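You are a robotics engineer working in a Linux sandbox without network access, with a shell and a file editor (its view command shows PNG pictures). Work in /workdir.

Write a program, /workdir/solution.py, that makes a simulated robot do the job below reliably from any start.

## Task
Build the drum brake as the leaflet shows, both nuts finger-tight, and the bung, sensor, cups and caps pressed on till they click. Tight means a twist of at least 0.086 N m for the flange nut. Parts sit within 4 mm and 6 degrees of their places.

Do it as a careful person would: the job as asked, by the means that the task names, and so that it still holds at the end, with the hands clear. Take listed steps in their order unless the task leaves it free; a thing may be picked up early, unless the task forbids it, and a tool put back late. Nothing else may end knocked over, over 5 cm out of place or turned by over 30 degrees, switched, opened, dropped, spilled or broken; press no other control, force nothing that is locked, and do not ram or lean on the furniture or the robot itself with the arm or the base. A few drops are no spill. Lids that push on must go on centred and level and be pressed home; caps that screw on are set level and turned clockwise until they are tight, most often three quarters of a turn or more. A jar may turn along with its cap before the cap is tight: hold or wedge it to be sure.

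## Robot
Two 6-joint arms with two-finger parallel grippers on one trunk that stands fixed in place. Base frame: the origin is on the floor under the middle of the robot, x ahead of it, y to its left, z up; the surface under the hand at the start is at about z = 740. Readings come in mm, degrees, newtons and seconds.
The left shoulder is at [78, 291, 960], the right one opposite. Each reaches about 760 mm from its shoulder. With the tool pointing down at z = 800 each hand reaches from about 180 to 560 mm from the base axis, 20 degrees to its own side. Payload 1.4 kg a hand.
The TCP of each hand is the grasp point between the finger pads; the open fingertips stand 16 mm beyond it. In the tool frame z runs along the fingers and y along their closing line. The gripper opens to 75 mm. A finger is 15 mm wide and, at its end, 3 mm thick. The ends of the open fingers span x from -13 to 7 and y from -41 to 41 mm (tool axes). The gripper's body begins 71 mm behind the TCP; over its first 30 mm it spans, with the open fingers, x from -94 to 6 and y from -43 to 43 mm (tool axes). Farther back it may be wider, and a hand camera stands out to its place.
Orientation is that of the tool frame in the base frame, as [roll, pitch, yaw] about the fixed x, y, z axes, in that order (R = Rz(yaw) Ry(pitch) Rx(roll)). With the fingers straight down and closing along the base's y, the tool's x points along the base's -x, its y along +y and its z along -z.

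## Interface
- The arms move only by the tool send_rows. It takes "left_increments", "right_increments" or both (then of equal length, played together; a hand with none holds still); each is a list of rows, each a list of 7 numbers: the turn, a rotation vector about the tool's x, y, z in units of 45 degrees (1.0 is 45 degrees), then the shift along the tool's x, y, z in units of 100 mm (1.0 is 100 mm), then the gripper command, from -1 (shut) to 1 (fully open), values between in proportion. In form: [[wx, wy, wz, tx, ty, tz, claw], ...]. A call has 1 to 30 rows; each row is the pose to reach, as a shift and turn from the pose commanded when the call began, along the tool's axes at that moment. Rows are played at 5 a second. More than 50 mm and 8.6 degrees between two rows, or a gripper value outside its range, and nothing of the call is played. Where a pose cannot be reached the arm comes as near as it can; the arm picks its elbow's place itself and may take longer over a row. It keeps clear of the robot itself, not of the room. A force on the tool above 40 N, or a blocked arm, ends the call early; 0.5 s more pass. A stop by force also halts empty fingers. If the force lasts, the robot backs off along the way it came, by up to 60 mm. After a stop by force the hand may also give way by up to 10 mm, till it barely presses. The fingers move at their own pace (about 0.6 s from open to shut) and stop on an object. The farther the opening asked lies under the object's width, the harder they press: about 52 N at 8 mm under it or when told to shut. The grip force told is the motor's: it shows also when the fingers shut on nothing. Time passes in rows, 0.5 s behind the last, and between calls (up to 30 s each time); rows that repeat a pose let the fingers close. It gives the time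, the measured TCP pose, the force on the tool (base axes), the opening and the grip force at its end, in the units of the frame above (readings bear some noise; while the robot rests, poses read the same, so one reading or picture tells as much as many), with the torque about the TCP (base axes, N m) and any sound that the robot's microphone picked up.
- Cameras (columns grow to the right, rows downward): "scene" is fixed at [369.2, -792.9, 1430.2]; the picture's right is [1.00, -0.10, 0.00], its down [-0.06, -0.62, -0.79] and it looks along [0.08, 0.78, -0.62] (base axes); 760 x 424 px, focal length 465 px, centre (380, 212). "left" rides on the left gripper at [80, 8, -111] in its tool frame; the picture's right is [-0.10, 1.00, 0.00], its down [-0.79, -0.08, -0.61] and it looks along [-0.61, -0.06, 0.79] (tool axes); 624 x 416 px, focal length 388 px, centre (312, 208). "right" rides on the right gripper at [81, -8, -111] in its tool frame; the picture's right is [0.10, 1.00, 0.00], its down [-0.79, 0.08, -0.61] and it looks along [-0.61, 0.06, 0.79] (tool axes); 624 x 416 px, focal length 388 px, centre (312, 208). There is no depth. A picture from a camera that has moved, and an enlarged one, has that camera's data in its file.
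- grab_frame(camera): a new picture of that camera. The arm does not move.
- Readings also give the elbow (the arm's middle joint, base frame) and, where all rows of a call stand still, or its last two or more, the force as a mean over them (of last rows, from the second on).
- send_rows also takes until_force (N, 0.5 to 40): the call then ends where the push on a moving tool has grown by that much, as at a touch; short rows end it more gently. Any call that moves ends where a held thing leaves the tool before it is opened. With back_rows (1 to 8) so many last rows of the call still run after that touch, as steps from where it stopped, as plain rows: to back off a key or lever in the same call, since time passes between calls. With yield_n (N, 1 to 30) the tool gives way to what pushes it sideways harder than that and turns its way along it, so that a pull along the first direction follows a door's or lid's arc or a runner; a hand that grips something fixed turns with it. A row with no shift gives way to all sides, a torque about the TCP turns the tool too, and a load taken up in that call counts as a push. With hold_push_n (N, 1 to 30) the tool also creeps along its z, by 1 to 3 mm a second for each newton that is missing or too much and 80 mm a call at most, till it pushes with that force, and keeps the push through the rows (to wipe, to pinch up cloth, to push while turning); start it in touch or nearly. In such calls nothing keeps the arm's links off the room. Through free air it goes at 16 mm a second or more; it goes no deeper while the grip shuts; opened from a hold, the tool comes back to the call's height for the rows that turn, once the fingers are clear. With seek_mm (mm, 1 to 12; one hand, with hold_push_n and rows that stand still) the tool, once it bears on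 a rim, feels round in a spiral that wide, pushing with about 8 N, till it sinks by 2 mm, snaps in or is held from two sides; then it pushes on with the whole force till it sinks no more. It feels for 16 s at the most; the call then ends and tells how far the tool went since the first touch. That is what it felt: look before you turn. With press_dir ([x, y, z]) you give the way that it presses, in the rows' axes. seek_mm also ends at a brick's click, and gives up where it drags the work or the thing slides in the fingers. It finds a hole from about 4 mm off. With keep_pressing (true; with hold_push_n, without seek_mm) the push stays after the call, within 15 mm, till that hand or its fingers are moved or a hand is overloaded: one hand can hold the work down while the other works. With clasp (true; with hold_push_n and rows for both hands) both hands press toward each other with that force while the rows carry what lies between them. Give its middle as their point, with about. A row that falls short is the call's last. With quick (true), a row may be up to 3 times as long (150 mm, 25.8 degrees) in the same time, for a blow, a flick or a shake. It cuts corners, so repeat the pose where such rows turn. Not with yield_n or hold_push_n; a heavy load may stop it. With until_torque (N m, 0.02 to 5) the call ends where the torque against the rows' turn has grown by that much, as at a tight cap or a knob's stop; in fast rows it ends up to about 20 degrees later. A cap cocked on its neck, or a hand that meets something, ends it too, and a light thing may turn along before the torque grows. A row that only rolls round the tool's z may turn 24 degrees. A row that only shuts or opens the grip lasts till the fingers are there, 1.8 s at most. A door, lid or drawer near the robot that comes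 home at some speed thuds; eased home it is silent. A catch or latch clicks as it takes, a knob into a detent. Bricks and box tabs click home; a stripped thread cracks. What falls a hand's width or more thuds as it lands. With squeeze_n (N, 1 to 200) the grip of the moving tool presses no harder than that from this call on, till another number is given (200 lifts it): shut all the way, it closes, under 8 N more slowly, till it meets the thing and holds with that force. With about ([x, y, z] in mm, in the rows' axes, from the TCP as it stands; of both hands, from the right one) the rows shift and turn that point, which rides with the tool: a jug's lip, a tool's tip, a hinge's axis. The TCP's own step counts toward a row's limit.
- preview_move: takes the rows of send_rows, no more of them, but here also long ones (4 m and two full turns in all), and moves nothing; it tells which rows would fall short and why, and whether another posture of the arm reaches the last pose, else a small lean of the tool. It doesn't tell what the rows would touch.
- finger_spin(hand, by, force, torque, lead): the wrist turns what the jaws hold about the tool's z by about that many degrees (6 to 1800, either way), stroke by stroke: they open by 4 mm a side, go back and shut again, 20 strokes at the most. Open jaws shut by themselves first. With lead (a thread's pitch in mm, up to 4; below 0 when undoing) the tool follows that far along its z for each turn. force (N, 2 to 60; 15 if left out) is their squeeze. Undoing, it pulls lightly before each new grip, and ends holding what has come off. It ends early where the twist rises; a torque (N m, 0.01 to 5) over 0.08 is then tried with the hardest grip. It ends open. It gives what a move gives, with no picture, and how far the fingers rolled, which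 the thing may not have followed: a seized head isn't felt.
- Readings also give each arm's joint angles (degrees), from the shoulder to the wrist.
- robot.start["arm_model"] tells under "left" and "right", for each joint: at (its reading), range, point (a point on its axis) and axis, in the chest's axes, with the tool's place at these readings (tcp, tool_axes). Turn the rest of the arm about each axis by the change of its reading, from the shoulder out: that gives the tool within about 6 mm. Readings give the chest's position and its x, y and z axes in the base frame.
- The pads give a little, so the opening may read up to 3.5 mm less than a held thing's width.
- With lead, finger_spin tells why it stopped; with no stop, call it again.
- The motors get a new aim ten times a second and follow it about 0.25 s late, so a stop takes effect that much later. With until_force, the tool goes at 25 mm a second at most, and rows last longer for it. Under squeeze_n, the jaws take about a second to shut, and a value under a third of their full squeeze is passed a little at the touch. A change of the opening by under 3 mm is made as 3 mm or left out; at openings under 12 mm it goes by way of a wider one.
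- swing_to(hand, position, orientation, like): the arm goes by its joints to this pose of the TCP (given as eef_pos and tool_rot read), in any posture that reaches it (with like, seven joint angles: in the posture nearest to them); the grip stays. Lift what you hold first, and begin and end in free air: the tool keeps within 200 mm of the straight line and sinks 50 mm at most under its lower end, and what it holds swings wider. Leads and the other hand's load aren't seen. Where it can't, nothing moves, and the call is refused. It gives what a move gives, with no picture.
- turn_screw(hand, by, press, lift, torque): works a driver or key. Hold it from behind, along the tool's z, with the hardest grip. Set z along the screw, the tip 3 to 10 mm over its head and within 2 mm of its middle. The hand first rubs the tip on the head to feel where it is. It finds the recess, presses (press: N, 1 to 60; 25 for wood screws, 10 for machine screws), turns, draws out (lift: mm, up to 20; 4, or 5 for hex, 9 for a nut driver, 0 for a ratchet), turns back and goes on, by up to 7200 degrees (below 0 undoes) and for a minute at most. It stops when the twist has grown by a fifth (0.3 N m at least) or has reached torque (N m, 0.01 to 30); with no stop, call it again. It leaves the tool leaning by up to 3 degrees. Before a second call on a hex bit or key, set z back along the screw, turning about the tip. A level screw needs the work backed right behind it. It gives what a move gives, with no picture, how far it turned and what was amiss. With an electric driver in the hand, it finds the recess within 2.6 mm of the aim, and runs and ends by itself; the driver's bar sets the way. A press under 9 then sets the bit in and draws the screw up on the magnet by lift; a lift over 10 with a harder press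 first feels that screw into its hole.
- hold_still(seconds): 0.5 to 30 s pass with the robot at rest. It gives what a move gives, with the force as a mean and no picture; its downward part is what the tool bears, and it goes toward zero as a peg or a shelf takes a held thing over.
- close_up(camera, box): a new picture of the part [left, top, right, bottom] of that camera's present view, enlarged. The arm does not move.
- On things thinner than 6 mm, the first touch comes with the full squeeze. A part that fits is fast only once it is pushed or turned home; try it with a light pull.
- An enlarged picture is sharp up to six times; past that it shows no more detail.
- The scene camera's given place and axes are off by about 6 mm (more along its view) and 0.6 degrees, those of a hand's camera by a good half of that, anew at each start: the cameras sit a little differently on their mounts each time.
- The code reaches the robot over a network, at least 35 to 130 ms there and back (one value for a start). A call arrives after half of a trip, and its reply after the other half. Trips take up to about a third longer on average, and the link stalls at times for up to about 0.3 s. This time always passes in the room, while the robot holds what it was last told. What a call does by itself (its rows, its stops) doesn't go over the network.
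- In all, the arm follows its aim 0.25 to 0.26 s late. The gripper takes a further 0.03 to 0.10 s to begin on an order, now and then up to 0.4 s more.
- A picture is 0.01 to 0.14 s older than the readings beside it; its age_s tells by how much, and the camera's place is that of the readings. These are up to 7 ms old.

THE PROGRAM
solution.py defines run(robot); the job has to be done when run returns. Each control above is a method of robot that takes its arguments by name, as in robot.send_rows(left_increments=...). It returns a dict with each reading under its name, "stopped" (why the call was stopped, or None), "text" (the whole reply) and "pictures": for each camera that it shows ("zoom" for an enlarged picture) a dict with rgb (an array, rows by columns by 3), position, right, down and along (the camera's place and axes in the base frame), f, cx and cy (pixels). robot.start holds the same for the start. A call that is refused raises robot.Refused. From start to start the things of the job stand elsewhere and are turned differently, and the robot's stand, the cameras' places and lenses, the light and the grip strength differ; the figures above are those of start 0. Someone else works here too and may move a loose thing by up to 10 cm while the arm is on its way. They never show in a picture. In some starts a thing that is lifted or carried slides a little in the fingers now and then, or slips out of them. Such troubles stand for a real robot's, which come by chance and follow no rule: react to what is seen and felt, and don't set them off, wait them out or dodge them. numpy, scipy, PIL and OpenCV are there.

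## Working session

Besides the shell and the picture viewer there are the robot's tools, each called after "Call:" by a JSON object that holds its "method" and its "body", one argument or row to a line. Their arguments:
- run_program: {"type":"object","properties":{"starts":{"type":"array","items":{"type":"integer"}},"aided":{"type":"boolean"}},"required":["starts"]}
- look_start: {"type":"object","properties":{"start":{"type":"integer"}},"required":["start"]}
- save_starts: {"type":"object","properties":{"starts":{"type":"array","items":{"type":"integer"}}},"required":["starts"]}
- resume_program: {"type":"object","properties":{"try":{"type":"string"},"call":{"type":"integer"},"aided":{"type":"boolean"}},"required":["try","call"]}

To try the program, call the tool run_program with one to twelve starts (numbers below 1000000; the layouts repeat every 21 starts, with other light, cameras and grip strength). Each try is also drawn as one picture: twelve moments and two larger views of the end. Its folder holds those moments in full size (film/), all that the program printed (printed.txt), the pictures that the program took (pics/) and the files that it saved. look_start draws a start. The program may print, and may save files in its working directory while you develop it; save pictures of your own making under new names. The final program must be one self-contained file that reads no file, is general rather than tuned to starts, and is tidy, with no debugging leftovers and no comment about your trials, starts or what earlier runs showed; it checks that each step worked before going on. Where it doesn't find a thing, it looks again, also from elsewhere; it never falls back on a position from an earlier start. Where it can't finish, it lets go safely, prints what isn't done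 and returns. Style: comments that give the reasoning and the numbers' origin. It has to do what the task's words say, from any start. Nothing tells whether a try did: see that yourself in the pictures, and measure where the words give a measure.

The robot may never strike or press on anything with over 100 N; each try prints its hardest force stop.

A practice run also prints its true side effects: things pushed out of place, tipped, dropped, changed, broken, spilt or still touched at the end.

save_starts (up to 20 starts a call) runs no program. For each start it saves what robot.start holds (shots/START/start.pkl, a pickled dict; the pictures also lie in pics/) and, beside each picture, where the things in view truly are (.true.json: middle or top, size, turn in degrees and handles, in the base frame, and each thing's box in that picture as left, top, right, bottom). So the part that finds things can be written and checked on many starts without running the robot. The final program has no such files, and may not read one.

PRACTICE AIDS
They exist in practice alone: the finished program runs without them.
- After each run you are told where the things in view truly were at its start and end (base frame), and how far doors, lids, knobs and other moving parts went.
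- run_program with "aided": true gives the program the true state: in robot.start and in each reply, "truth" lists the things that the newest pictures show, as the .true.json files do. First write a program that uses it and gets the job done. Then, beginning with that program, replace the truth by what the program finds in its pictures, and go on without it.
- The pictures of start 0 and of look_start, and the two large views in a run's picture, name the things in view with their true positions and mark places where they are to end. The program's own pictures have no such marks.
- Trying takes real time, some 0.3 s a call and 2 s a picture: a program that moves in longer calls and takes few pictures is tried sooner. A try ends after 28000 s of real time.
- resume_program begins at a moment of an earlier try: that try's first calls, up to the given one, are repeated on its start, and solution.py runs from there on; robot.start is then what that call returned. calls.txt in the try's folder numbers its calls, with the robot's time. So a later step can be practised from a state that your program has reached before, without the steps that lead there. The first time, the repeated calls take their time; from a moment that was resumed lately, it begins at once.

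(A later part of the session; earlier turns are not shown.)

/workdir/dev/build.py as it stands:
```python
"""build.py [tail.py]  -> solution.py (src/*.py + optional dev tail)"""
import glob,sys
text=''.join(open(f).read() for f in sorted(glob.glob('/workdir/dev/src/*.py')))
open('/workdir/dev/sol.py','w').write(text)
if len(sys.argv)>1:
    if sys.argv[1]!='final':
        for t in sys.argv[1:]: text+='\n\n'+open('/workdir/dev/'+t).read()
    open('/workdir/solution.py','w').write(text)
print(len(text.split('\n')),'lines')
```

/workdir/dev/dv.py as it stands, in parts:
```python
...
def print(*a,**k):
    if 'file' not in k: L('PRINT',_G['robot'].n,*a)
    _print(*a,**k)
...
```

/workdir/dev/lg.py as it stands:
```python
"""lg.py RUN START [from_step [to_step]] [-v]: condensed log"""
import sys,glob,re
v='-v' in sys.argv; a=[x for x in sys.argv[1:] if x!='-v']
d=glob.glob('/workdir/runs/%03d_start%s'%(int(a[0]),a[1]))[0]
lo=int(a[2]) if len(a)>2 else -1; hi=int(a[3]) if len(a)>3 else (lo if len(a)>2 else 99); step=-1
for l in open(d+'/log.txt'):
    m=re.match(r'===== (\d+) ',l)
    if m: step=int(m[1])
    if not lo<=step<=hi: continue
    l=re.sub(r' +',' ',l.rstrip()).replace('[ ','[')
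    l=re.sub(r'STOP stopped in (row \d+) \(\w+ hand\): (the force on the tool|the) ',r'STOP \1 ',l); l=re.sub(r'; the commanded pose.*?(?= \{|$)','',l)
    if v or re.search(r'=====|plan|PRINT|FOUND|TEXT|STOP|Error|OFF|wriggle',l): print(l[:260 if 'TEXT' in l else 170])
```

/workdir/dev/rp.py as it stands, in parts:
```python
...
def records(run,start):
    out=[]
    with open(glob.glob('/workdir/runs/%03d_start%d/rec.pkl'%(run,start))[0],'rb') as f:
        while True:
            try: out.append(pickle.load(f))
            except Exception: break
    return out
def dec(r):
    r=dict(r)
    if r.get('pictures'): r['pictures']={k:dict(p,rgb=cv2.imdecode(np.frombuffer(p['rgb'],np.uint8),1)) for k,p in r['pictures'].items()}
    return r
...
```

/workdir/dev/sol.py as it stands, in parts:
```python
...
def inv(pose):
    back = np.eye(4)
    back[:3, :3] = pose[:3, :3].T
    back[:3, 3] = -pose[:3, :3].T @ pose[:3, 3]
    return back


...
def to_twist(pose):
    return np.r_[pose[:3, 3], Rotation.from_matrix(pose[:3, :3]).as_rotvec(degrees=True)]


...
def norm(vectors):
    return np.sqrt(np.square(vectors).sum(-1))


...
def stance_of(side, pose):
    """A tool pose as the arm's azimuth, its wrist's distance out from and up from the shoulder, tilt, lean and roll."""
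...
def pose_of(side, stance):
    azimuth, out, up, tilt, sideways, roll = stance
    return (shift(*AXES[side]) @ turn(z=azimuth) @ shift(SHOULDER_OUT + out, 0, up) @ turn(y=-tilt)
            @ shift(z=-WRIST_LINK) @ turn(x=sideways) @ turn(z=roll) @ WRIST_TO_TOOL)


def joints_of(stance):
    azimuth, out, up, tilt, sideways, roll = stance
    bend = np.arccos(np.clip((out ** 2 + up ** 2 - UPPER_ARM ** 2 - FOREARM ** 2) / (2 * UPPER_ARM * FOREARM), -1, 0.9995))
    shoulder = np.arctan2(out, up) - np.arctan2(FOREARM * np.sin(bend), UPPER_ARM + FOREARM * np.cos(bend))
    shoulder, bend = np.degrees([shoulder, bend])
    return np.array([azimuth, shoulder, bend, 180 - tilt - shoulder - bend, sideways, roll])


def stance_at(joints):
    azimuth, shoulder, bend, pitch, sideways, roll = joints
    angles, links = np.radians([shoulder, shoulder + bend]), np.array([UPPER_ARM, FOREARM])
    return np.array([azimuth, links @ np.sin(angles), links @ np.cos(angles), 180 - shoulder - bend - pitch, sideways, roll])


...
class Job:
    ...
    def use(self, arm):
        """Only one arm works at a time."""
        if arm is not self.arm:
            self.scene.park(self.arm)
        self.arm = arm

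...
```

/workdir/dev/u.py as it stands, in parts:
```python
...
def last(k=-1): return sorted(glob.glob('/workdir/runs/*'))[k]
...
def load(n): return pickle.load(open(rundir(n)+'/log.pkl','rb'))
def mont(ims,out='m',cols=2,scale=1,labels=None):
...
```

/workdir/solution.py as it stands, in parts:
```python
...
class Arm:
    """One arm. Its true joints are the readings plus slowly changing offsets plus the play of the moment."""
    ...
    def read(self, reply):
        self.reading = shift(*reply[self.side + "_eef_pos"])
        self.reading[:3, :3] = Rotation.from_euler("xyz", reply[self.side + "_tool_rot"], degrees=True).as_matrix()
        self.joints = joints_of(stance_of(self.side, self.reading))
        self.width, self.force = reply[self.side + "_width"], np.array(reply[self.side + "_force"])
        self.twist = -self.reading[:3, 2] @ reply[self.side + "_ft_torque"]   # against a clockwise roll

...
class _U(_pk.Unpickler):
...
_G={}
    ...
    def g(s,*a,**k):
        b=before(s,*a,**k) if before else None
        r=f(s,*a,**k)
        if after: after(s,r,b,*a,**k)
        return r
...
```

View /workdir/runs/030_start0/film.png

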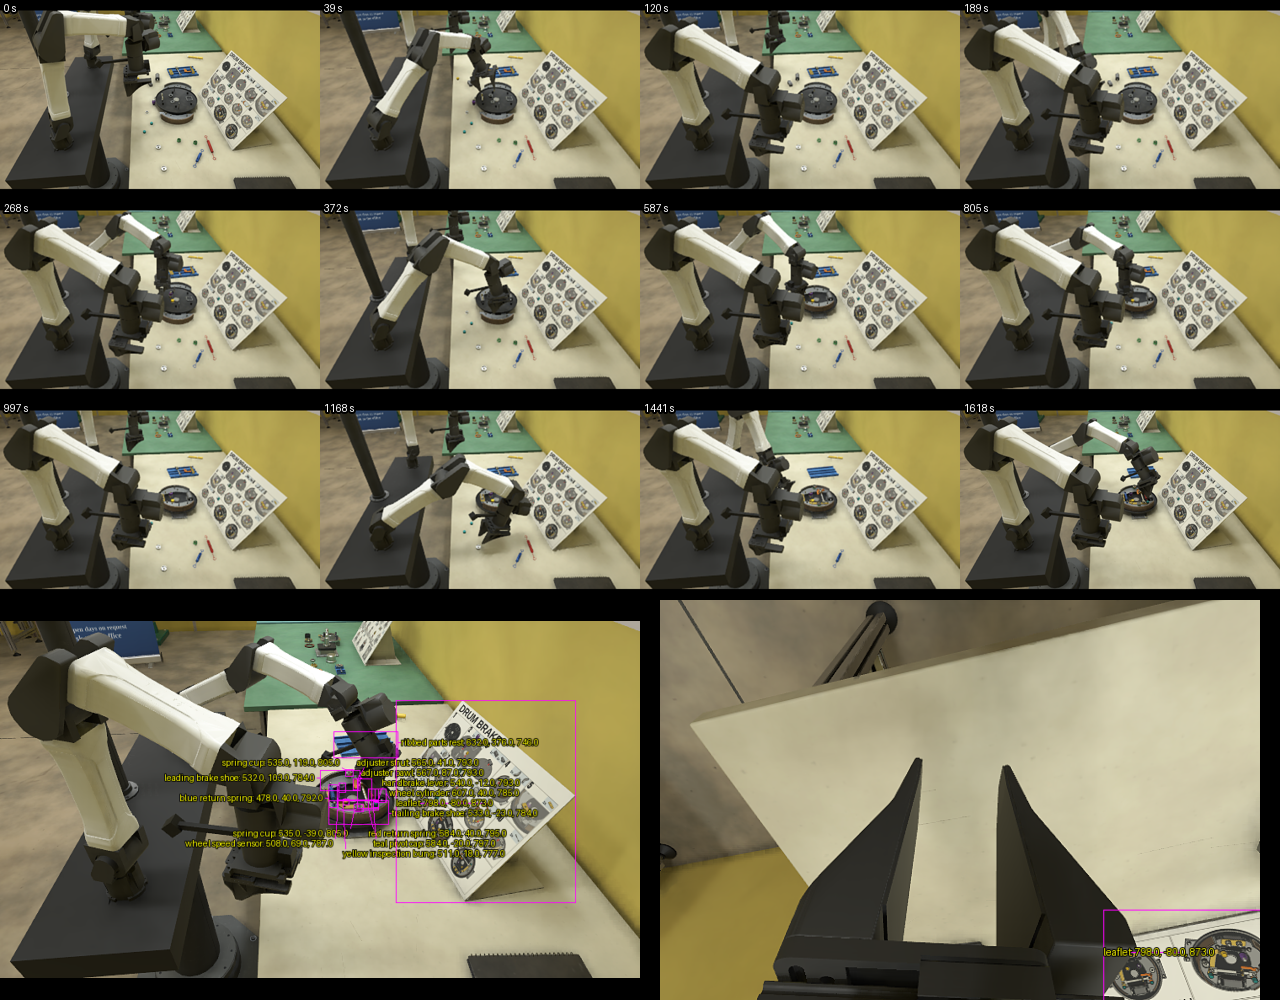

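```bash
cd /workdir/dev; python3 lg.py 30 0 3 -v | cut -c1-150 | tail -22; python3 lg.py 30 0 8 -v | cut -c1-170 | head -48
```

```text
 OFF [1.2 -1.5 2.2 -1.0 -0.2 -0.1]
149 glide l by [-1.0 0.9 -0.2] miss [2.4 -1.4 1.8] 1.0 f[2.4 0.4 3.6] w25.1 {'until_force': 12}
150 wriggle l by [-2.4 1.4 -5.8] miss [3.7 -1.7 5.3] 0.9 f[1.8 0.8 6.9] w25.1
 see backing pl q0.44 moved [2.7 -0.4 0.7 -0.1 -0.6 -0.2]
 see wheel cyli q0.75
 OFF [1.6 -1.5 1.8 -0.6 -0.4 0.2]
152 wriggle l by [-1.3 1.2 -3.8] miss [1.1 -1.5 3.0] 1.1 f[-2.0 2.4 6.6] w25.1
 see backing pl q0.62 moved [0.9 -1.3 1.2 -0.3 -0.3 -0.0]
 see wheel cyli q0.75
 OFF [0.8 -0.7 -0.5 -0.3 -0.4 0.1]
154 send l [613.8 32.6 809.1] r106 tw-0.00 f[-0.5 2.2 4.5] w25.1
155 send l [615.1 32.3 811.0] r106 tw-0.00 f[2.5 -0.4 1.6] w25.1
 see backing pl q0.47 moved [2.5 0.2 0.8 -0.1 -0.6 -0.1]
 see wheel cyli q0.76
 OFF [1.3 -1.3 2.7 0.0 -0.8 0.2]
157 send l [612.6 35.4 807.6] r106 tw0.05 f[3.4 -1.6 -1.7] w46.0
158 glide l by [0.0 0.0 45.0] miss [-3.7 1.3 -4.1] 0.1 f[3.1 -0.4 -0.9] w46.0
 see backing pl q0.08
 see wheel cyli q0.79 moved [3.5 -1.3 6.7 -0.8 8.4 0.7]
 OFF [3.2 -2.4 6.4 -0.7 7.7 0.8]
===== True [array([3.2, -2.4, 6.4, -0.7, 7.7, 0.8])]
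#### ckpt call 159 step 4 t 328.0 cpu 113
===== 8 flange nut
plan flange nut [431.5 85.2 740.0] 30 0 right cost 2.8 lean 0 w13 in 0 out 8 (array([-0.0, -0.0, 98.9]), array([-0.0, -0.0, 13.5])) (33, 33) RELAY [360.0 0.0]
318 travel l by [-176.2 324.0 87.3] miss [-0.9 -0.4 -0.5] 0.3 f[-0.1 0.3 -0.6] w23.2
320 travel r by [137.6 462.6 -120.3] miss [0.3 -5.7 -1.3] 0.7 f[-2.9 -3.2 0.9] w33.1
 see flange nut q0.77 moved [2.1 2.9 0.2 0.0 -0.2 0.1]
322 glide r by [1.6 8.4 -32.5] miss [1.6 -1.8 1.0] 0.4 f[-0.6 -0.9 0.6] w33.1
 see flange nut q0.56 moved [-0.5 1.0 1.0 -0.1 -0.1 -0.3]
324 glide r by [-1.7 2.3 -0.0] miss [1.8 0.1 -1.0] 0.2 f[-2.6 -2.0 0.2] w33.1
325 glide r by [-2.3 0.5 -11.3] miss [1.0 -0.9 0.6] 0.1 f[1.0 0.7 0.1] w33.1 {'until_force': 9.0}
326 glide r by [-0.8 0.7 -0.9] miss [0.7 -0.9 -0.5] 0.0 f[-0.7 0.8 -0.3] w33.1
327 send r [432.5 88.8 763.5] r98 tw-0.02 f[1.4 1.8 3.1] w12.2
328 glide r by [-7.3 3.2 2.0] miss [2.3 -1.3 -1.8] 0.4 f[3.9 4.4 -0.6] w12.2
329 glide r by [-2.3 1.3 39.8] miss [-1.3 -1.3 -2.4] 0.6 f[-0.6 -1.2 -1.2] w12.2
 see flange nut q0.66 moved [-1.0 0.6 0.8 0.2 0.1 -0.3]
331 travel r by [-64.4 -91.5 -18.4] miss [-1.2 -0.5 -0.1] 0.4 f[0.3 0.0 1.3] w12.2
 see backing pl q0.48 moved [-2.2 2.7 -1.8 0.2 0.5 0.3]
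 see flange nut q0.75
 OFF [-105.8 -23.4 -29.1 -0.8 -0.5 0.3]
333 glide r by [-0.7 1.8 -14.3] miss [0.3 -1.4 -0.8] 0.3 f[-1.7 -1.9 0.9] w12.2
334 glide r by [-0.3 1.4 -15.2] miss [0.8 -0.7 11.0] 0.1 f[0.3 1.4 2.7] w12.2 STOP row 3 changed by as much as was asked {'until_force': 6}
335 send r [360.4 -1.9 763.6] r13 tw0.02 f[-0.7 0.3 0.3] w33.1
336 glide r by [0.0 0.0 45.0] miss [-0.1 0.2 -3.5] 0.2 f[0.7 -0.1 -1.0] w33.1
 see flange nut q0.70
plan flange nut [360.4 -0.7 740.0] 0 0 left cost 0.8 lean 12 w13 in 0 out 0 (array([11.6, -3.0, -14.3]), array([10.0, 6.5, 33.1])) (33, 33)
338 travel r by [-70.4 -373.3 124.9] miss [2.3 -0.3 -2.5] 0.5 f[1.3 0.3 -0.8] w33.1
339 travel l by [68.0 -369.6 -119.2] miss [1.3 -0.3 1.3] 0.7 f[-0.7 -0.2 1.2] w33.1
 see flange nut q0.71 moved [1.0 -3.7 1.1 -0.5 -0.1 0.3]
341 glide l by [1.7 -6.7 -33.8] miss [0.2 1.7 0.7] 0.4 f[-1.4 1.1 1.0] w33.1
 see flange nut q0.74
343 glide l by [-0.5 -1.4 -12.5] miss [0.4 0.2 0.4] 0.2 f[-1.3 -0.4 0.7] w33.1 {'until_force': 9.0}
344 glide l by [-0.3 -0.1 -0.7] miss [0.3 0.1 0.7] 0.0 f[-1.5 0.7 0.6] w33.1
345 glide l by [-0.2 -0.1 -0.6] miss [0.2 0.1 0.6] 0.0 f[-0.8 1.1 0.9] w33.1
346 glide l by [-0.2 -0.1 -0.6] miss [0.4 0.0 0.1] 0.1 f[-2.5 0.6 1.7] w33.1
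347 send l [359.9 -0.4 764.1] r-17 tw0.03 f[-2.0 1.3 0.5] w12.2
348 glide l by [0.0 0.0 40.0] miss [0.0 -0.2 -3.9] 0.2 f[-0.2 1.0 -2.2] w12.2
 see flange nut q0.69 moved [-0.0 0.1 0.4 0.1 1.0 -0.0]
PRINT 350 flange nut: it has slipped out of the fingers
351 travel l by [-27.5 25.5 56.0] miss [-0.6 -0.7 1.0] 0.5 f[-2.2 1.3 -0.1] w0.0
 see backing pl q0.68 moved [-1.5 0.0 -1.2 0.0 0.3 -0.1]
FOUND flange nut [360.8 -3.4 745.9] 0 0
plan flange nut [360.8 -3.4 740.0] 0 0 left cost 0.8 lean 12 w13 in 0 out 0 (array([11.6, -3.0, -14.2]), array([10.0, 6.5, 33.1])) (33, 33)
355 travel l by [23.8 -20.9 -90.3] miss [0.4 0.5 2.5] 0.6 f[-0.1 -0.3 0.9] w33.1
 see flange nut q0.72 moved [1.0 -2.7 -0.1 -0.1 0.0 0.5]
357 glide l by [2.9 -7.2 -36.1] miss [0.1 1.1 -0.9] 0.3 f[-0.5 0.2 1.2] w33.1
 see flange nut q0.73 moved [-1.5 0.1 0.2 0.0 0.1 -0.0]
359 glide l by [-1.5 -1.0 -11.1] miss [0.5 -0.8 0.7] 0.1 f[-1.0 1.5 1.9] w33.1 {'until_force': 9.0}
360 glide l by [-0.4 0.6 -1.0] miss [0.3 -0.5 0.5] 0.1 f[0.2 0.2 0.6] w33.1
361 send l [360.2 -5.3 764.2] r-17 tw-0.03 f[-1.8 0.8 -0.1] w12.2
```

```bash
cd /workdir/dev; python3 lg.py 30 9 5 -v | cut -c1-170 | head -14; grep -n "40 N\|above 40" ../runs/030_start9/log.txt | cut -c1-250; python3 lg.py 30 0 10 -v | cut -c1-150 | tail -22; python3 - <<'E'
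import json,glob
for f in sorted(glob.glob('/workdir/shots/4/pics/*.true.json')):
    d=json.load(open(f)); 
    for t in (d if isinstance(d,list) else d.get('things',d)):
        if 'bung' in str(t): print(f,t)
E
```

```text
===== 5 trailing shoe
plan trailing shoe [563.6 -174.2 740.0] 4 0 right cost 1.8 lean 16 w6 in 0 out 0 (array([15.3, -4.8, -17.0]), array([12.6, -9.8, -37.1])) (26.5, 14.5)
170 travel l by [-232.7 247.4 80.0] miss [2.5 -0.5 0.1] 0.5 f[2.2 0.9 0.6] w14.0
171 travel r by [248.1 174.2 -99.2] miss [0.6 -0.3 3.8] 0.3 f[-0.8 -0.8 1.0] w26.3
 see trailing s q0.14
PRINT 172 trailing shoe: it isn't where it was seen
173 travel r by [-38.2 15.9 68.2] miss [1.9 -1.5 2.5] 0.9 f[-3.4 -1.2 -0.6] w26.3
 see backing pl q0.70 moved [1.0 0.5 -0.8 0.1 0.0 -0.2]
175 travel r by [-50.5 -11.2 -0.8] miss [0.6 -1.0 1.3] 0.3 f[-2.9 -0.4 -0.2] w26.3
 see backing pl q0.69 moved [-0.1 -0.4 -1.0 -0.0 0.1 -0.1]
177 travel r by [84.1 23.4 -14.5] miss [-0.1 -1.1 2.9] 0.2 f[-2.9 -0.3 -0.4] w26.3
 see backing pl q0.71 moved [0.8 -1.0 -0.3 -0.1 -0.1 0.0]
179 travel r by [8.6 -63.6 2.5] miss [0.5 1.7 2.3] 0.6 f[-5.7 -1.2 -0.4] w26.3
 see backing pl q0.65 moved [-2.5 0.9 0.4 0.1 0.2 0.3]
174:120  send l [378.3 203.7 773.5] r-69 tw0.00 f[-0.1 -0.7  0.8] w25.2 STOP stopped in row 1 (left hand): the force on the tool passed its limit at 40 N (the readings are from after the 
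 see hold-down q0.68 moved [-0.1 1.0 -0.6 0.1 -0.1 0.6]
 OFF [2.2 2.1 19.2 0.7 -0.4 0.5]
592 glide r by [-2.3 -2.1 -15.2] miss [1.6 4.1 18.0] 0.7 f[4.5 0.6 0.0] w15.6 STOP row 3 changed by as much as was asked {'until_force': 12}
593 wriggle r by [-1.4 -4.4 -22.2] miss [-0.3 2.4 13.7] 1.1 f[-0.5 -2.1 17.6] w15.6
 see backing pl q0.36
 see hold-down q0.69
 OFF [-0.3 3.3 13.8 2.5 0.1 -0.5]
595 wriggle r by [0.1 -2.0 -13.2] miss [0.7 -0.2 -5.6] 0.6 f[-3.4 -1.2 10.1] w15.6
 see backing pl q0.61 moved [1.6 -2.5 -2.9 -0.2 0.0 -0.3]
 see hold-down q0.71 moved [-0.6 -1.3 0.7 4.2 -3.9 1.2]
 OFF [-1.1 0.9 -2.2 3.7 4.0 -0.1]
597 send r [545.6 -54.4 813.1] r62 tw0.02 f[-3.6 -1.3 1.6] w15.6
 see backing pl q0.62 moved [0.5 -0.8 2.1 -0.0 -0.0 -0.0]
 see hold-down q0.69
 OFF [-0.9 1.3 -2.7 4.1 4.4 0.2]
599 send r [545.2 -53.8 811.1] r62 tw0.01 f[-3.5 0.0 0.8] w24.7
600 glide r by [0.0 0.0 45.0] miss [-3.9 -4.8 -4.5] 1.4 f[1.4 1.1 -1.1] w24.7
 see backing pl q0.19
 see hold-down q0.23
 OFF [-0.9 1.3 -0.0 4.1 4.4 0.2]
===== True [array([-0.9, 1.3, -0.0, 4.1, 4.3, 2.2])]
#### ckpt call 601 step 11 t 1074.1 cpu 163
```

```bash
cd /workdir/dev; python3 lg.py 30 9 3 -v | cut -c1-400 | head -16; sed -n 174p ../runs/030_start9/log.txt | cut -c1-700; python3 lg.py 30 9 5 -v | cut -c1-170 | sed -n 15,30p; python3 lg.py 30 0 10 -v | cut -c1-150 | sed -n 14,32p; sed -n 115,125p ../runs/030_start9/calls.txt | cut -c1-200
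```

```text
===== 3 wheel cylinder
plan wheel cylinder [376.6 200.6 740.0] 170 0 left cost 4.7 lean 23 w26 in 0 out 0 (array([-18.4, 14.4, -68.6]), array([17.4, -15.6, 107.6])) (46, 46)
115 travel l by [-79.9 156.0 -5.1] miss [-0.3 -0.9 1.3] 0.4 f[0.0 0.0 1.0] w46.1
 see wheel cyli q0.77 moved [-0.6 2.8 -0.4 -0.0 -0.2 0.0]
117 glide l by [-3.0 11.8 -33.9] miss [0.4 -0.5 -0.7] 0.2 f[-1.1 -0.3 1.2] w46.1
 see wheel cyli q0.75
119 glide l by [-0.7 -0.0 -24.5] miss [-0.7 0.7 0.1] 0.2 f[0.1 0.4 0.9] w46.1 {'until_force': 9.0}
120 send l [378.3 203.7 773.5] r-69 tw0.00 f[-0.1 -0.7 0.8] w25.2 STOP row 1 passed its limit at 40 N (the readings are from after the
121 glide l by [0.0 0.0 40.0] miss [1.8 -2.6 -3.4] 0.9 f[0.7 -1.6 -3.7] w25.2
 see wheel cyli q0.78 moved [0.1 1.0 -0.8 0.8 -0.1 -0.1]
124 travel l by [229.3 -168.5 14.1] miss [-2.5 2.9 -0.6] 1.6 f[-0.5 0.4 -1.5] w25.2
 see backing pl q0.74 moved [2.7 -0.9 0.7 -0.5 -0.4 0.0]
 see wheel cyli q0.77
 OFF [-5.6 4.4 20.3 2.0 1.2 -0.3]
126 glide l by [4.8 -3.3 -10.3] miss [-0.7 0.2 -3.4] 0.4 f[-4.4 1.8 -2.3] w25.2
 see backing pl q0.59
120  send l [378.3 203.7 773.5] r-69 tw0.00 f[-0.1 -0.7  0.8] w25.2 STOP stopped in row 1 (left hand): the force on the tool passed its limit at 40 N (the readings are from after the 
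181 travel r by [-57.9 2.2 5.0] miss [2.1 -0.2 -1.3] 0.2 f[2.9 0.5 0.9] w26.3
 see backing pl q0.68 moved [-0.1 -0.2 -0.7 -0.1 0.0 0.0]
183 travel r by [-72.5 1.8 2.5] miss [0.0 -1.2 -0.5] 0.2 f[3.9 -0.2 0.0] w26.3
 see backing pl q0.67
185 travel r by [-56.1 7.6 -0.0] miss [2.4 0.1 -0.4] 0.2 f[2.0 1.1 0.2] w26.3
 see backing pl q0.65
FOUND trailing shoe [524.4 -151.6 756.5] -8 0
plan trailing shoe [526.1 -159.3 740.0] -8 0 right cost 1.8 lean 16 w6 in 0 out 0 (array([13.5, -8.6, -31.8]), array([12.6, -9.8, -37.1])) (26.5, 14.5)
187 travel r by [132.6 47.9 -76.0] miss [0.4 -1.3 2.8] 0.1 f[-3.5 -0.9 0.0] w26.3
 see trailing s q0.51 moved [0.3 1.7 1.2 -0.2 -0.2 0.2]
189 glide r by [5.5 1.3 -34.7] miss [1.0 1.1 -0.3] 0.5 f[-0.1 -0.6 1.9] w26.3
 see trailing s q0.46 moved [-0.4 1.2 0.3 0.1 0.1 0.3]
191 glide r by [-1.2 0.0 -17.9] miss [0.6 -0.1 0.6] 0.1 f[-0.2 -0.8 0.9] w26.3 {'until_force': 9.0}
192 glide r by [-0.5 0.1 -0.9] miss [-0.2 0.6 -0.0] 0.2 f[0.0 -1.3 0.3] w26.3
193 send r [502.7 -178.1 778.8] r-33 tw0.01 f[-3.1 0.4 0.9] w5.8
194 glide r by [0.0 0.0 40.0] miss [-3.9 -0.8 -5.2] 1.1 f[0.9 0.5 -3.8] w5.8
 see backing pl q0.58 moved [-1.4 -2.1 -0.6 -0.2 0.4 0.0]
 see hold-down q0.73
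 OFF [-4.7 -3.2 41.9 -0.3 -0.9 -0.4]
588 glide r by [4.6 3.2 -15.0] miss [-1.6 -0.9 0.8] 0.4 f[-0.7 -0.1 0.4] w15.6
 see backing pl q0.71 moved [-0.2 0.8 0.5 0.3 0.1 0.2]
 see hold-down q0.67 moved [-0.3 3.9 -3.3 -0.2 1.4 0.4]
 OFF [-2.3 2.4 24.4 -2.1 -0.8 -0.2]
590 wriggle r by [2.6 -3.5 -6.8] miss [1.7 2.0 1.2] 0.7 f[-5.2 -1.7 1.6] w15.6
 see backing pl q0.64 moved [-0.9 1.2 -0.4 0.1 0.1 0.2]
 see hold-down q0.68 moved [-0.1 1.0 -0.6 0.1 -0.1 0.6]
 OFF [2.2 2.1 19.2 0.7 -0.4 0.5]
592 glide r by [-2.3 -2.1 -15.2] miss [1.6 4.1 18.0] 0.7 f[4.5 0.6 0.0] w15.6 STOP row 3 changed by as much as was asked {'until_force': 12}
593 wriggle r by [-1.4 -4.4 -22.2] miss [-0.3 2.4 13.7] 1.1 f[-0.5 -2.1 17.6] w15.6
 see backing pl q0.36
 see hold-down q0.69
 OFF [-0.3 3.3 13.8 2.5 0.1 -0.5]
595 wriggle r by [0.1 -2.0 -13.2] miss [0.7 -0.2 -5.6] 0.6 f[-3.4 -1.2 10.1] w15.6
 see backing pl q0.61 moved [1.6 -2.5 -2.9 -0.2 0.0 -0.3]
 see hold-down q0.71 moved [-0.6 -1.3 0.7 4.2 -3.9 1.2]
115 282.2 s send_rows
116 282.5 s close_up
117 283.7 s send_rows
118 283.9 s close_up
119 286.0 s send_rows
120 287.3 s send_rows
121 288.4 s send_rows
122 288.7 s close_up
123 295.7 s send_rows
124 298.6 s send_rows
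125 298.9 s grab_frame
```

```bash
cd /workdir/dev; cat ov.py; cat replay.py; cat rp.py; ls; ls ../runs/030_start4/pics | head -50 | tr '\n' ' '
```

```text
import sys,glob,cv2,u
d=glob.glob('/workdir/runs/%03d_start%s'%(int(sys.argv[1]),sys.argv[2]))[0]
ims=[cv2.imread(d+'/o_%04d.jpg'%int(n))[...,::-1] for n in sys.argv[3:]]
u.mont(ims,'a',2 if len(ims)<=4 else 3,1 if len(ims)<=4 else .75,sys.argv[3:])
"""replay.py RUN START: re-executes a run's own solution on its recorded replies; saves every measure to /tmp/meas_RUN_START.pkl"""
import sys,os,glob,pickle,types,tempfile,numpy as np
from rp import records,dec
run,start=int(sys.argv[1]),int(sys.argv[2]); R=records(run,start); d=glob.glob('/workdir/runs/%03d_start%d'%(run,start))[0]
os.chdir(tempfile.mkdtemp())
class Done(BaseException): pass
class Rb:
    start=dec(R[0][2]); i=0
    class Refused(Exception): pass
    def __getattr__(s,name):
        def call(**k):
            s.i+=1
            if s.i>=len(R): raise Done
            assert R[s.i][0]==name,(s.i,name,R[s.i][0]); return dec(R[s.i][2])
        return call
m=types.ModuleType('solution'); sys.modules['solution']=m
exec(compile(open(d+'/solution.py').read(),'s','exec'),m.__dict__)
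out=[]; rb=Rb(); f=m.Scene.measure
def g(s,arm,pic,thing,*a,**k):
    before=m.inv(arm.camera)@thing.place; slope=thing.slope()-m.carry(m.inv(thing.place)@arm.tool)@arm.slope(); cov=slope@s.belief.cov@slope.T
    q=f(s,arm,pic,thing,*a,**k)
    out.append(dict(n=m._G['robot'].n,i=rb.i,kind=thing.kind.name,before=before,cov=cov,pose=m.inv(arm.camera)@thing.place,camera=arm.camera,white=arm.white,mount=arm.mount,width=arm.width,q=q,held=bool(thing.holder),
       others=[(t.kind.name,m.inv(arm.camera)@t.place) for t in s.things if t is not thing]))
    return q
m.Scene.measure=g
try: m.run(rb)
except Done: pass
pickle.dump(out,open('/tmp/meas_%d_%d.pkl'%(run,start),'wb')); print(len(out),'measures')
"""replay helpers"""
from sol import *
import pickle,glob,u,time
np.set_printoptions(suppress=True,precision=2,linewidth=200)
def records(run,start):
    out=[]
    with open(glob.glob('/workdir/runs/%03d_start%d/rec.pkl'%(run,start))[0],'rb') as f:
        while True:
            try: out.append(pickle.load(f))
            except Exception: break
    return out
def dec(r):
    r=dict(r)
    if r.get('pictures'): r['pictures']={k:dict(p,rgb=cv2.imdecode(np.frombuffer(p['rgb'],np.uint8),1)) for k,p in r['pictures'].items()}
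    return r
def draw(pic,shape,pose,others=None,img=None,col=(255,0,255),scale=1,gamma=.7,most=400):
    if img is None:
        img=(255*(pic.rgb/255.)**gamma).astype(np.uint8)
        if scale!=1: img=cv2.resize(img,None,fx=scale,fy=scale,interpolation=cv2.INTER_CUBIC)
    e=Edges(pic,shape,pose,others,most)
    for x,y in np.round((e.pixels+.5)*scale-.5).astype(int): img[y,x]=col
    return img
K={k.name:k for k in STEPS+[TRAY,PLATE]}
def measures(run,start,kind=None):
    R=records(run,start)
    for m in pickle.load(open('/tmp/meas_%d_%d.pkl'%(run,start),'rb')):
        if kind and m['kind']!=kind: continue
        m['pic']=Picture(next(iter(dec(R[m['i']][2])['pictures'].values())),m['white'])
        m['hand']=hand_shape(round(m['width'],1)).at(inv(m['mount']))
        m['around']=m['hand']+sum(K[n].shape.plain().at(p) for n,p in m['others'] if norm(p[:3,3]-m['pose'][:3,3])<170) if m['others'] and any(norm(p[:3,3]-m['pose'][:3,3])<170 for n,p in m['others']) else m['hand']
        yield m
ba0.py
build.py
c6.py
d1.py
d2.py
d3.py
d4.py
d5.py
d6.py
d7.py
d8.py
d9.py
dv.py
e1.py
e2.py
e3.py
e4.py
e5.py
e6.py
f1.py
f2.py
fitdev.py
geo.py
k1.py
k2.py
k3.py
k4.py
k5.py
l1.py
lg.py
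m_fix.py
m_shoe.py
m_shoe2.py
m_small.py
m_spr.py
m_tray.py
mk.sh
opt.py
ov.py
p1.py
p2.py
p3.py
p4.py
p5.py
pm.py
rec.py
replay.py
rp.py
s1.py
sol.py
src
t.py
t1.py
u.py
x1.py
x2.py
x3.py
xlib.py
000_left.json 000_left.png 000_right.json 000_right.png 000_scene.json 000_scene.png 004_left.json 004_left.png 007_left.json 007_left.png 010_left.json 010_left.png 015_right.json 015_right.png 017_right.json 017_right.png 020_right.json 020_right.png 022_right.json 022_right.png 023_zoom.json 023_zoom.png 025_zoom.json 025_zoom.png 028_right.json 028_right.png 029_zoom.json 029_zoom.png 030_zoom.json 030_zoom.png 033_right.json 033_right.png 034_zoom.json 034_zoom.png 035_zoom.json 035_zoom.png 038_right.json 038_right.png 039_zoom.json 039_zoom.png 041_zoom.json 041_zoom.png 044_right.json 044_right.png 045_zoom.json 045_zoom.png 046_zoom.json 046_zoom.png 051_left.json 051_left.png 
```

```bash
cd /workdir/dev; python3 - <<'E'
from rp import *
R=records(30,9); print(R[120][2]['text'][:900])
R=records(30,4)
ims=[];lab=[]
for i,(n,k,r) in enumerate(R):
    if n=='grab_frame' and i>15 and i<60 and 'left' in r['pictures']: ims.append(dec(r)['pictures']['left']['rgb']); lab.append(str(i))
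ims.append(dec(R[0][2])['pictures']['scene']['rgb'][:416,:624]); lab.append('scene')
print(lab); u.mont(ims[:6],'a',3,.75,lab[:6])
E
```

```text
time_s: 287.3
left_eef_pos: [374.2, 212.0, 776.4]
left_tool_rot: [-165.3, -22.1, 73.7]
left_force: [-0.1, -0.7, 0.8]
left_mean force: [0.35, -0.65, 2.6]
left_ft_torque: [0.02, -0.06, -0.03]
left_width: 25.2
left_grasp_force: 56.6
left_joint angles: [31.1, 47.1, 0.0, 96.3, 57.2, 106.6, -69.2]
left_elbow: [243.1, 190.0, 1139.9]
right_eef_pos: [287.3, -368.2, 927.5]
right_tool_rot: [178.3, -1.1, 161.0]
right_force: [-1.4, 0.8, -1.0]
right_mean force: [0.08, 0.12, -0.23]
right_ft_torque: [-0.02, 0.02, -0.02]
right_width: 74.9
right_grasp_force: 0.1
right_joint angles: [-18.1, 4.4, 0.0, 112.3, 64.4, 88.3, 0.9]
right_elbow: [98.0, -313.1, 1222.9]
left joints allow a turn about the tool's z of: [40.0, -190.0]
chest position: [-0.0, 0.0, 960.1]
chest axes: [[1.0, 0.0, 0.0], [0.0, 1.0, 0.0], [0.0, 0.0, 1.0]]
stops so far: 1, the hardest at 40 N
stopped in row 1 (left hand): the force on the tool 
['37', '41', '45', '49', '53', 'scene']
```

View /workdir/v/a.png

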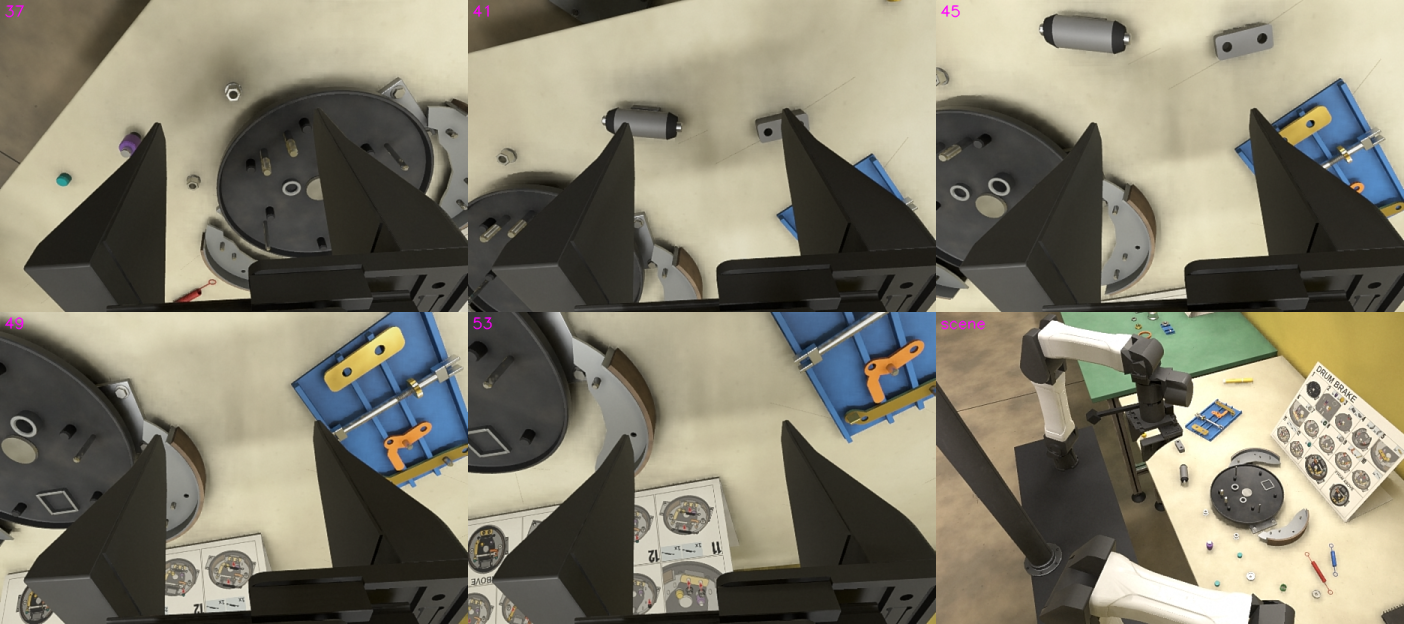

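```bash
cd /workdir/dev; cat > rj.py <<'E'
"""rj.py RUN START: replays and saves command/reading of every move to /tmp/j_RUN_START.pkl; prints peak memory"""
import sys,os,glob,pickle,types,tempfile,resource,numpy as np,cv2
run,start=int(sys.argv[1]),int(sys.argv[2]); d=glob.glob('/workdir/runs/%03d_start%d'%(run,start))[0]
f=open(d+'/rec.pkl','rb')
def nxt():
    try: n,k,r=pickle.load(f)
    except EOFError: raise Done
    if r.get('pictures'): r['pictures']={k:dict(p,rgb=cv2.imdecode(np.frombuffer(p['rgb'],np.uint8),1)) for k,p in r['pictures'].items()}
    return n,k,r
os.chdir(tempfile.mkdtemp())
class Done(BaseException): pass
class Rb:
    start=nxt()[2]
    class Refused(Exception): pass
    def __getattr__(s,name):
        def call(**k):
            n,_,r=nxt(); assert n==name,(n,name); return r
        return call
m=types.ModuleType('solution'); sys.modules['solution']=m
exec(compile(open(d+'/solution.py').read(),'s','exec'),m.__dict__)
out=[]; g=m.Arm.act
def act(s,control,aim=None,**k):
    c0,r0,f0=s.command,s.reading,s.force
    try: stopped=g(s,control,aim,**k); return stopped
    except m.Mishap: stopped='slip'; raise
    finally: out.append(dict(n=m._G['robot'].n,side=s.side,c0=c0,r0=r0,f0=f0,c=s.command,r=s.reading,f=s.force,stopped=stopped,load=s.load and s.load.kind.name,rows=k.get(s.side+'_increments'),opts=[x for x in k if 'incre' not in x],reply={x:y for x,y in m._G['robot'].last.items() if x!='pictures'}))
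m.Arm.act=act
try: m.run(Rb())
except Done: pass
pickle.dump(out,open('/tmp/j_%d_%d.pkl'%(run,start),'wb')); print(len(out),'moves; peak MB',resource.getrusage(0).ru_maxrss/1e3)
E
python3 build.py >/dev/null; (python3 rj.py 30 0 | tail -1; python3 rj.py 30 9 | tail -1) & python3 rj.py 30 5 | tail -1; wait
```

```text
595 moves; peak MB 598.236
642 moves; peak MB 618.164
604 moves; peak MB 590.864
```

```bash
cd /workdir/dev; cat > j1.py <<'E'
from rp import *
import matplotlib; matplotlib.use('Agg')
import matplotlib.pyplot as plt
fig,ax=plt.subplots(3,6,figsize=(20,10))
for row,st in enumerate((0,5,9)):
    M=[m for m in pickle.load(open('/tmp/j_30_%d.pkl'%st,'rb')) if not m['stopped']]
    for side,col in (('left','b'),('right','r')):
        J=lambda p:joints_of(stance_of(side,p))
        X=np.array([np.r_[J(m['c'])-J(m['c0']),J(m['c'])-J(m['r'])] for m in M if m['side']==side and len(m['rows'])<9 and abs(m['f'][2])<4.5 and abs(m['f0'][2])<4.5 and not m['opts']])
        for j in range(6):
            ax[row,j].plot(np.arcsinh(X[:,j]*2)/2,X[:,6+j],col+'.',ms=3); ax[row,j].grid(True)
plt.tight_layout(); plt.savefig('/workdir/v/a.png',dpi=75)
E
python3 j1.py
```

```text
Traceback (most recent call last):
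  File "/workdir/dev/j1.py", line 2, in <module>
    import matplotlib; matplotlib.use('Agg')
    ^^^^^^^^^^^^^^^^^
ModuleNotFoundError: No module named 'matplotlib'
```

View /workdir/v/a.png

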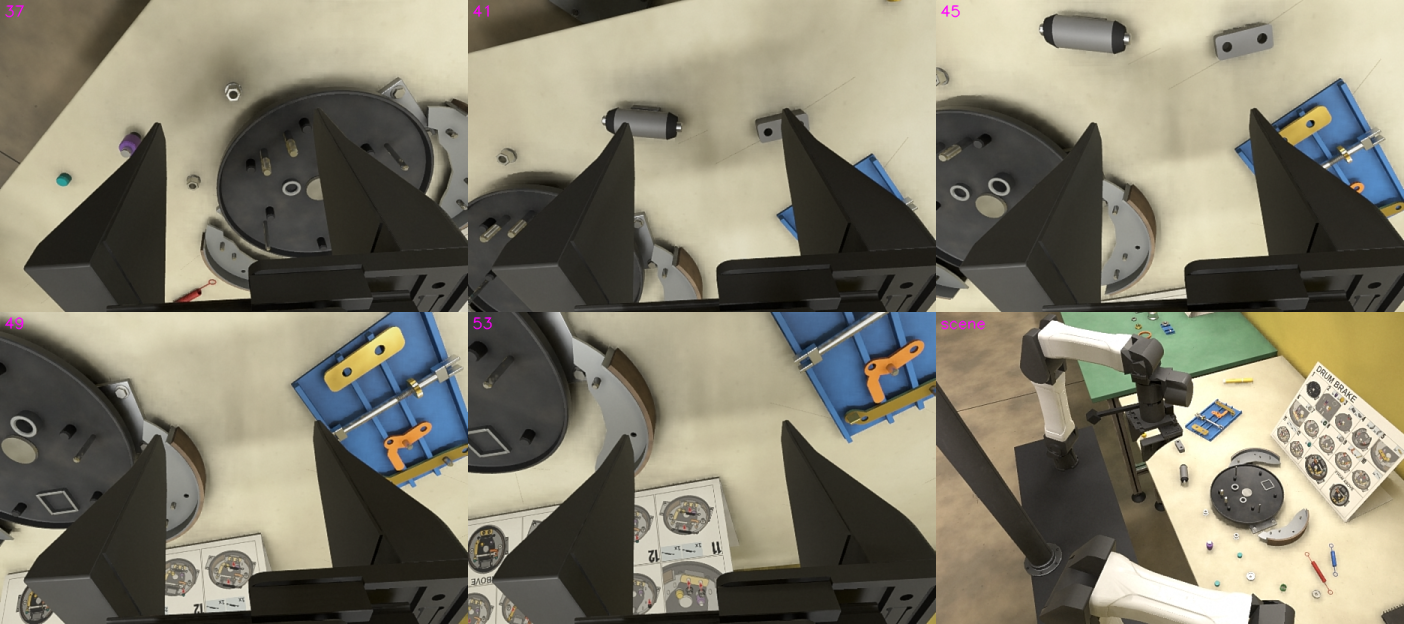

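```bash
cd /workdir/dev; cat > plt.py <<'E'
import cv2,numpy as np
def scatter(series,xr,yr,w=240,h=220,title=''):
    im=np.full((h,w,3),255,np.uint8)
    X=lambda x:int((x-xr[0])/(xr[1]-xr[0])*(w-1)); Y=lambda y:int((yr[1]-y)/(yr[1]-yr[0])*(h-1))
    cv2.line(im,(X(0),0),(X(0),h),(190,190,190),1); cv2.line(im,(0,Y(0)),(w,Y(0)),(190,190,190),1); cv2.rectangle(im,(0,0),(w-1,h-1),(0,0,0),1)
    for (xs,ys),c in zip(series,((255,0,0),(0,0,255),(0,150,0),(0,0,0))):
        for x,y in zip(xs,ys): cv2.circle(im,(X(np.clip(x,*xr)),Y(np.clip(y,*yr))),1,c,-1)
    cv2.putText(im,'%s y%g..%g'%(title,*yr),(3,12),0,.4,(0,0,0),1); return im
def save(rows): cv2.imwrite('/workdir/v/a.png',np.vstack([np.hstack(r) for r in rows]))
E
cat > j1.py <<'E'
from rp import *
import plt
rows=[]
for row,st in enumerate((0,5,9)):
    M=[m for m in pickle.load(open('/tmp/j_30_%d.pkl'%st,'rb')) if not m['stopped']]
    D=[]
    for side in ('left','right'):
        J=lambda p:joints_of(stance_of(side,p))
        D.append(np.array([np.r_[J(m['c'])-J(m['c0']),J(m['c'])-J(m['r'])] for m in M if m['side']==side and len(m['rows'])<9 and abs(m['f'][2])<4.5 and abs(m['f0'][2])<4.5 and not m['opts']]))
    rows.append([plt.scatter([(np.arcsinh(X[:,j]*2)/2,X[:,6+j]) for X in D],(-2,2),(-r,r),title='j%d'%j) for j,r in enumerate((1,1.5,3,3,3,3))])
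plt.save(rows)
E
python3 j1.py
```

```text
(no output)
```

View /workdir/v/a.png

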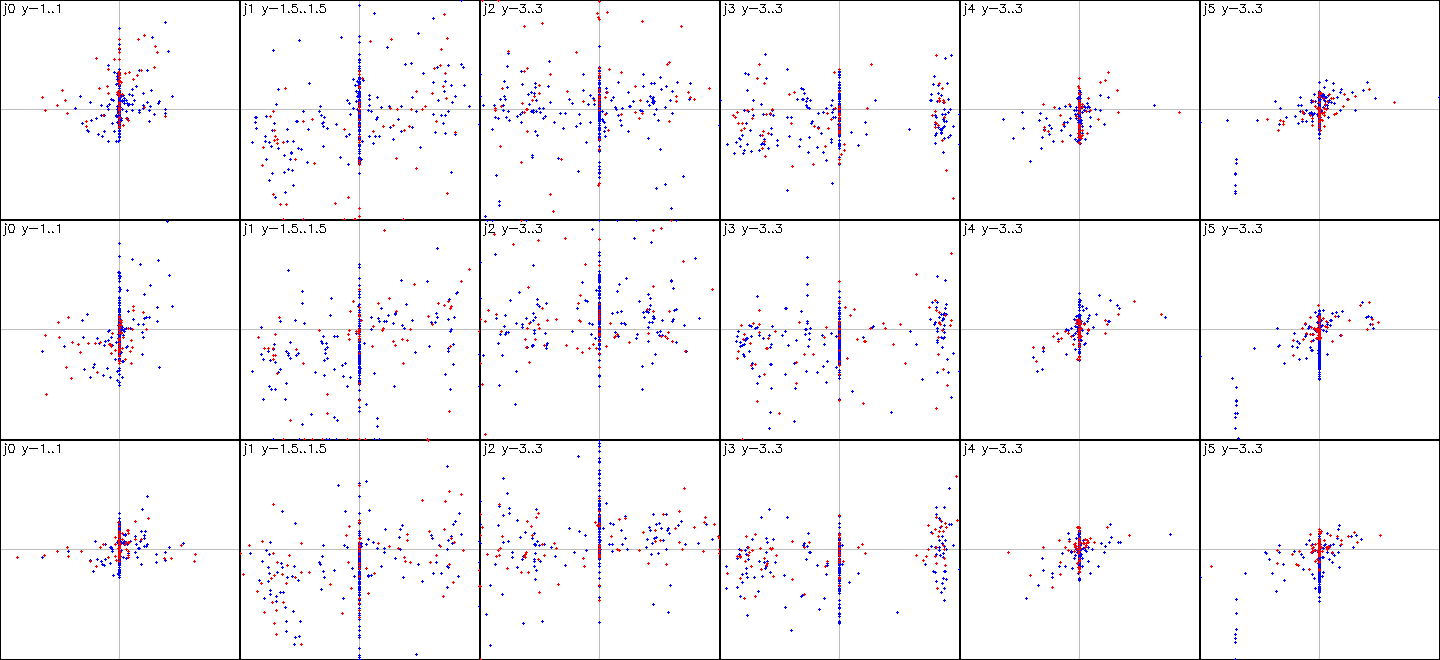

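```bash
cd /workdir/dev; cat > j2.py <<'E'
from rp import *
A=[]
for st in (0,5,9):
    for m in pickle.load(open('/tmp/j_30_%d.pkl'%st,'rb')):
        if m['stopped'] or not m['rows']: continue
        side=m['side']; J=lambda p:joints_of(stance_of(side,p))
        def jac(q): 
            P=pose_of(side,stance_at(q)); o=[]
            for s in 0.01*np.eye(6):
                Q=pose_of(side,stance_at(q+s)); o.append(np.r_[Q[:3,3]-P[:3,3],P[:3,:3]@to_twist(inv(P)@Q)[3:]]/0.01)
            return np.array(o).T
        Jq=jac(J(m['r'])); w=np.r_[m['f'],m['reply'][side+'_ft_torque']]
        tau=(Jq[:3]/1000*57.3).T@w[:3]+Jq[3:].T@w[3:]
        Ji=np.linalg.inv(Jq)
        def dq(a,b): return Ji@np.r_[a[:3,3]-b[:3,3],b[:3,:3]@to_twist(inv(b)@a)[3:]]
        m.update(st=st,q=J(m['r']),Jq=Jq,tau=tau,e=J(m['c'])-J(m['r']),e0=J(m['c0'])-J(m['r0']),dc=J(m['c'])-J(m['c0']),ec=m['c'][:3,3]-m['r'][:3,3],ec0=m['c0'][:3,3]-m['r0'][:3,3],stretch=norm(stance_of(side,m['r'])[1:3]))
        A.append(m)
pickle.dump(A,open('/tmp/A.pkl','wb'))
import plt
rows=[]
for st in (0,5,9):
    D=[np.array([np.r_[m['e'],m['tau']] for m in A if m['st']==st and m['side']==s and m['stretch']<490]) for s in ('left','right')]
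    rows.append([plt.scatter([(X[:,j],X[:,6+j]) for X in D],(-r,r),(-t,t),title='j%d x+-%g'%(j,r)) for j,(r,t) in enumerate(zip((1,2,2,3,2,3),(4,6,4,1.5,1,.3)))])
plt.save(rows)
E
python3 j2.py
```

```text
(no output)
```

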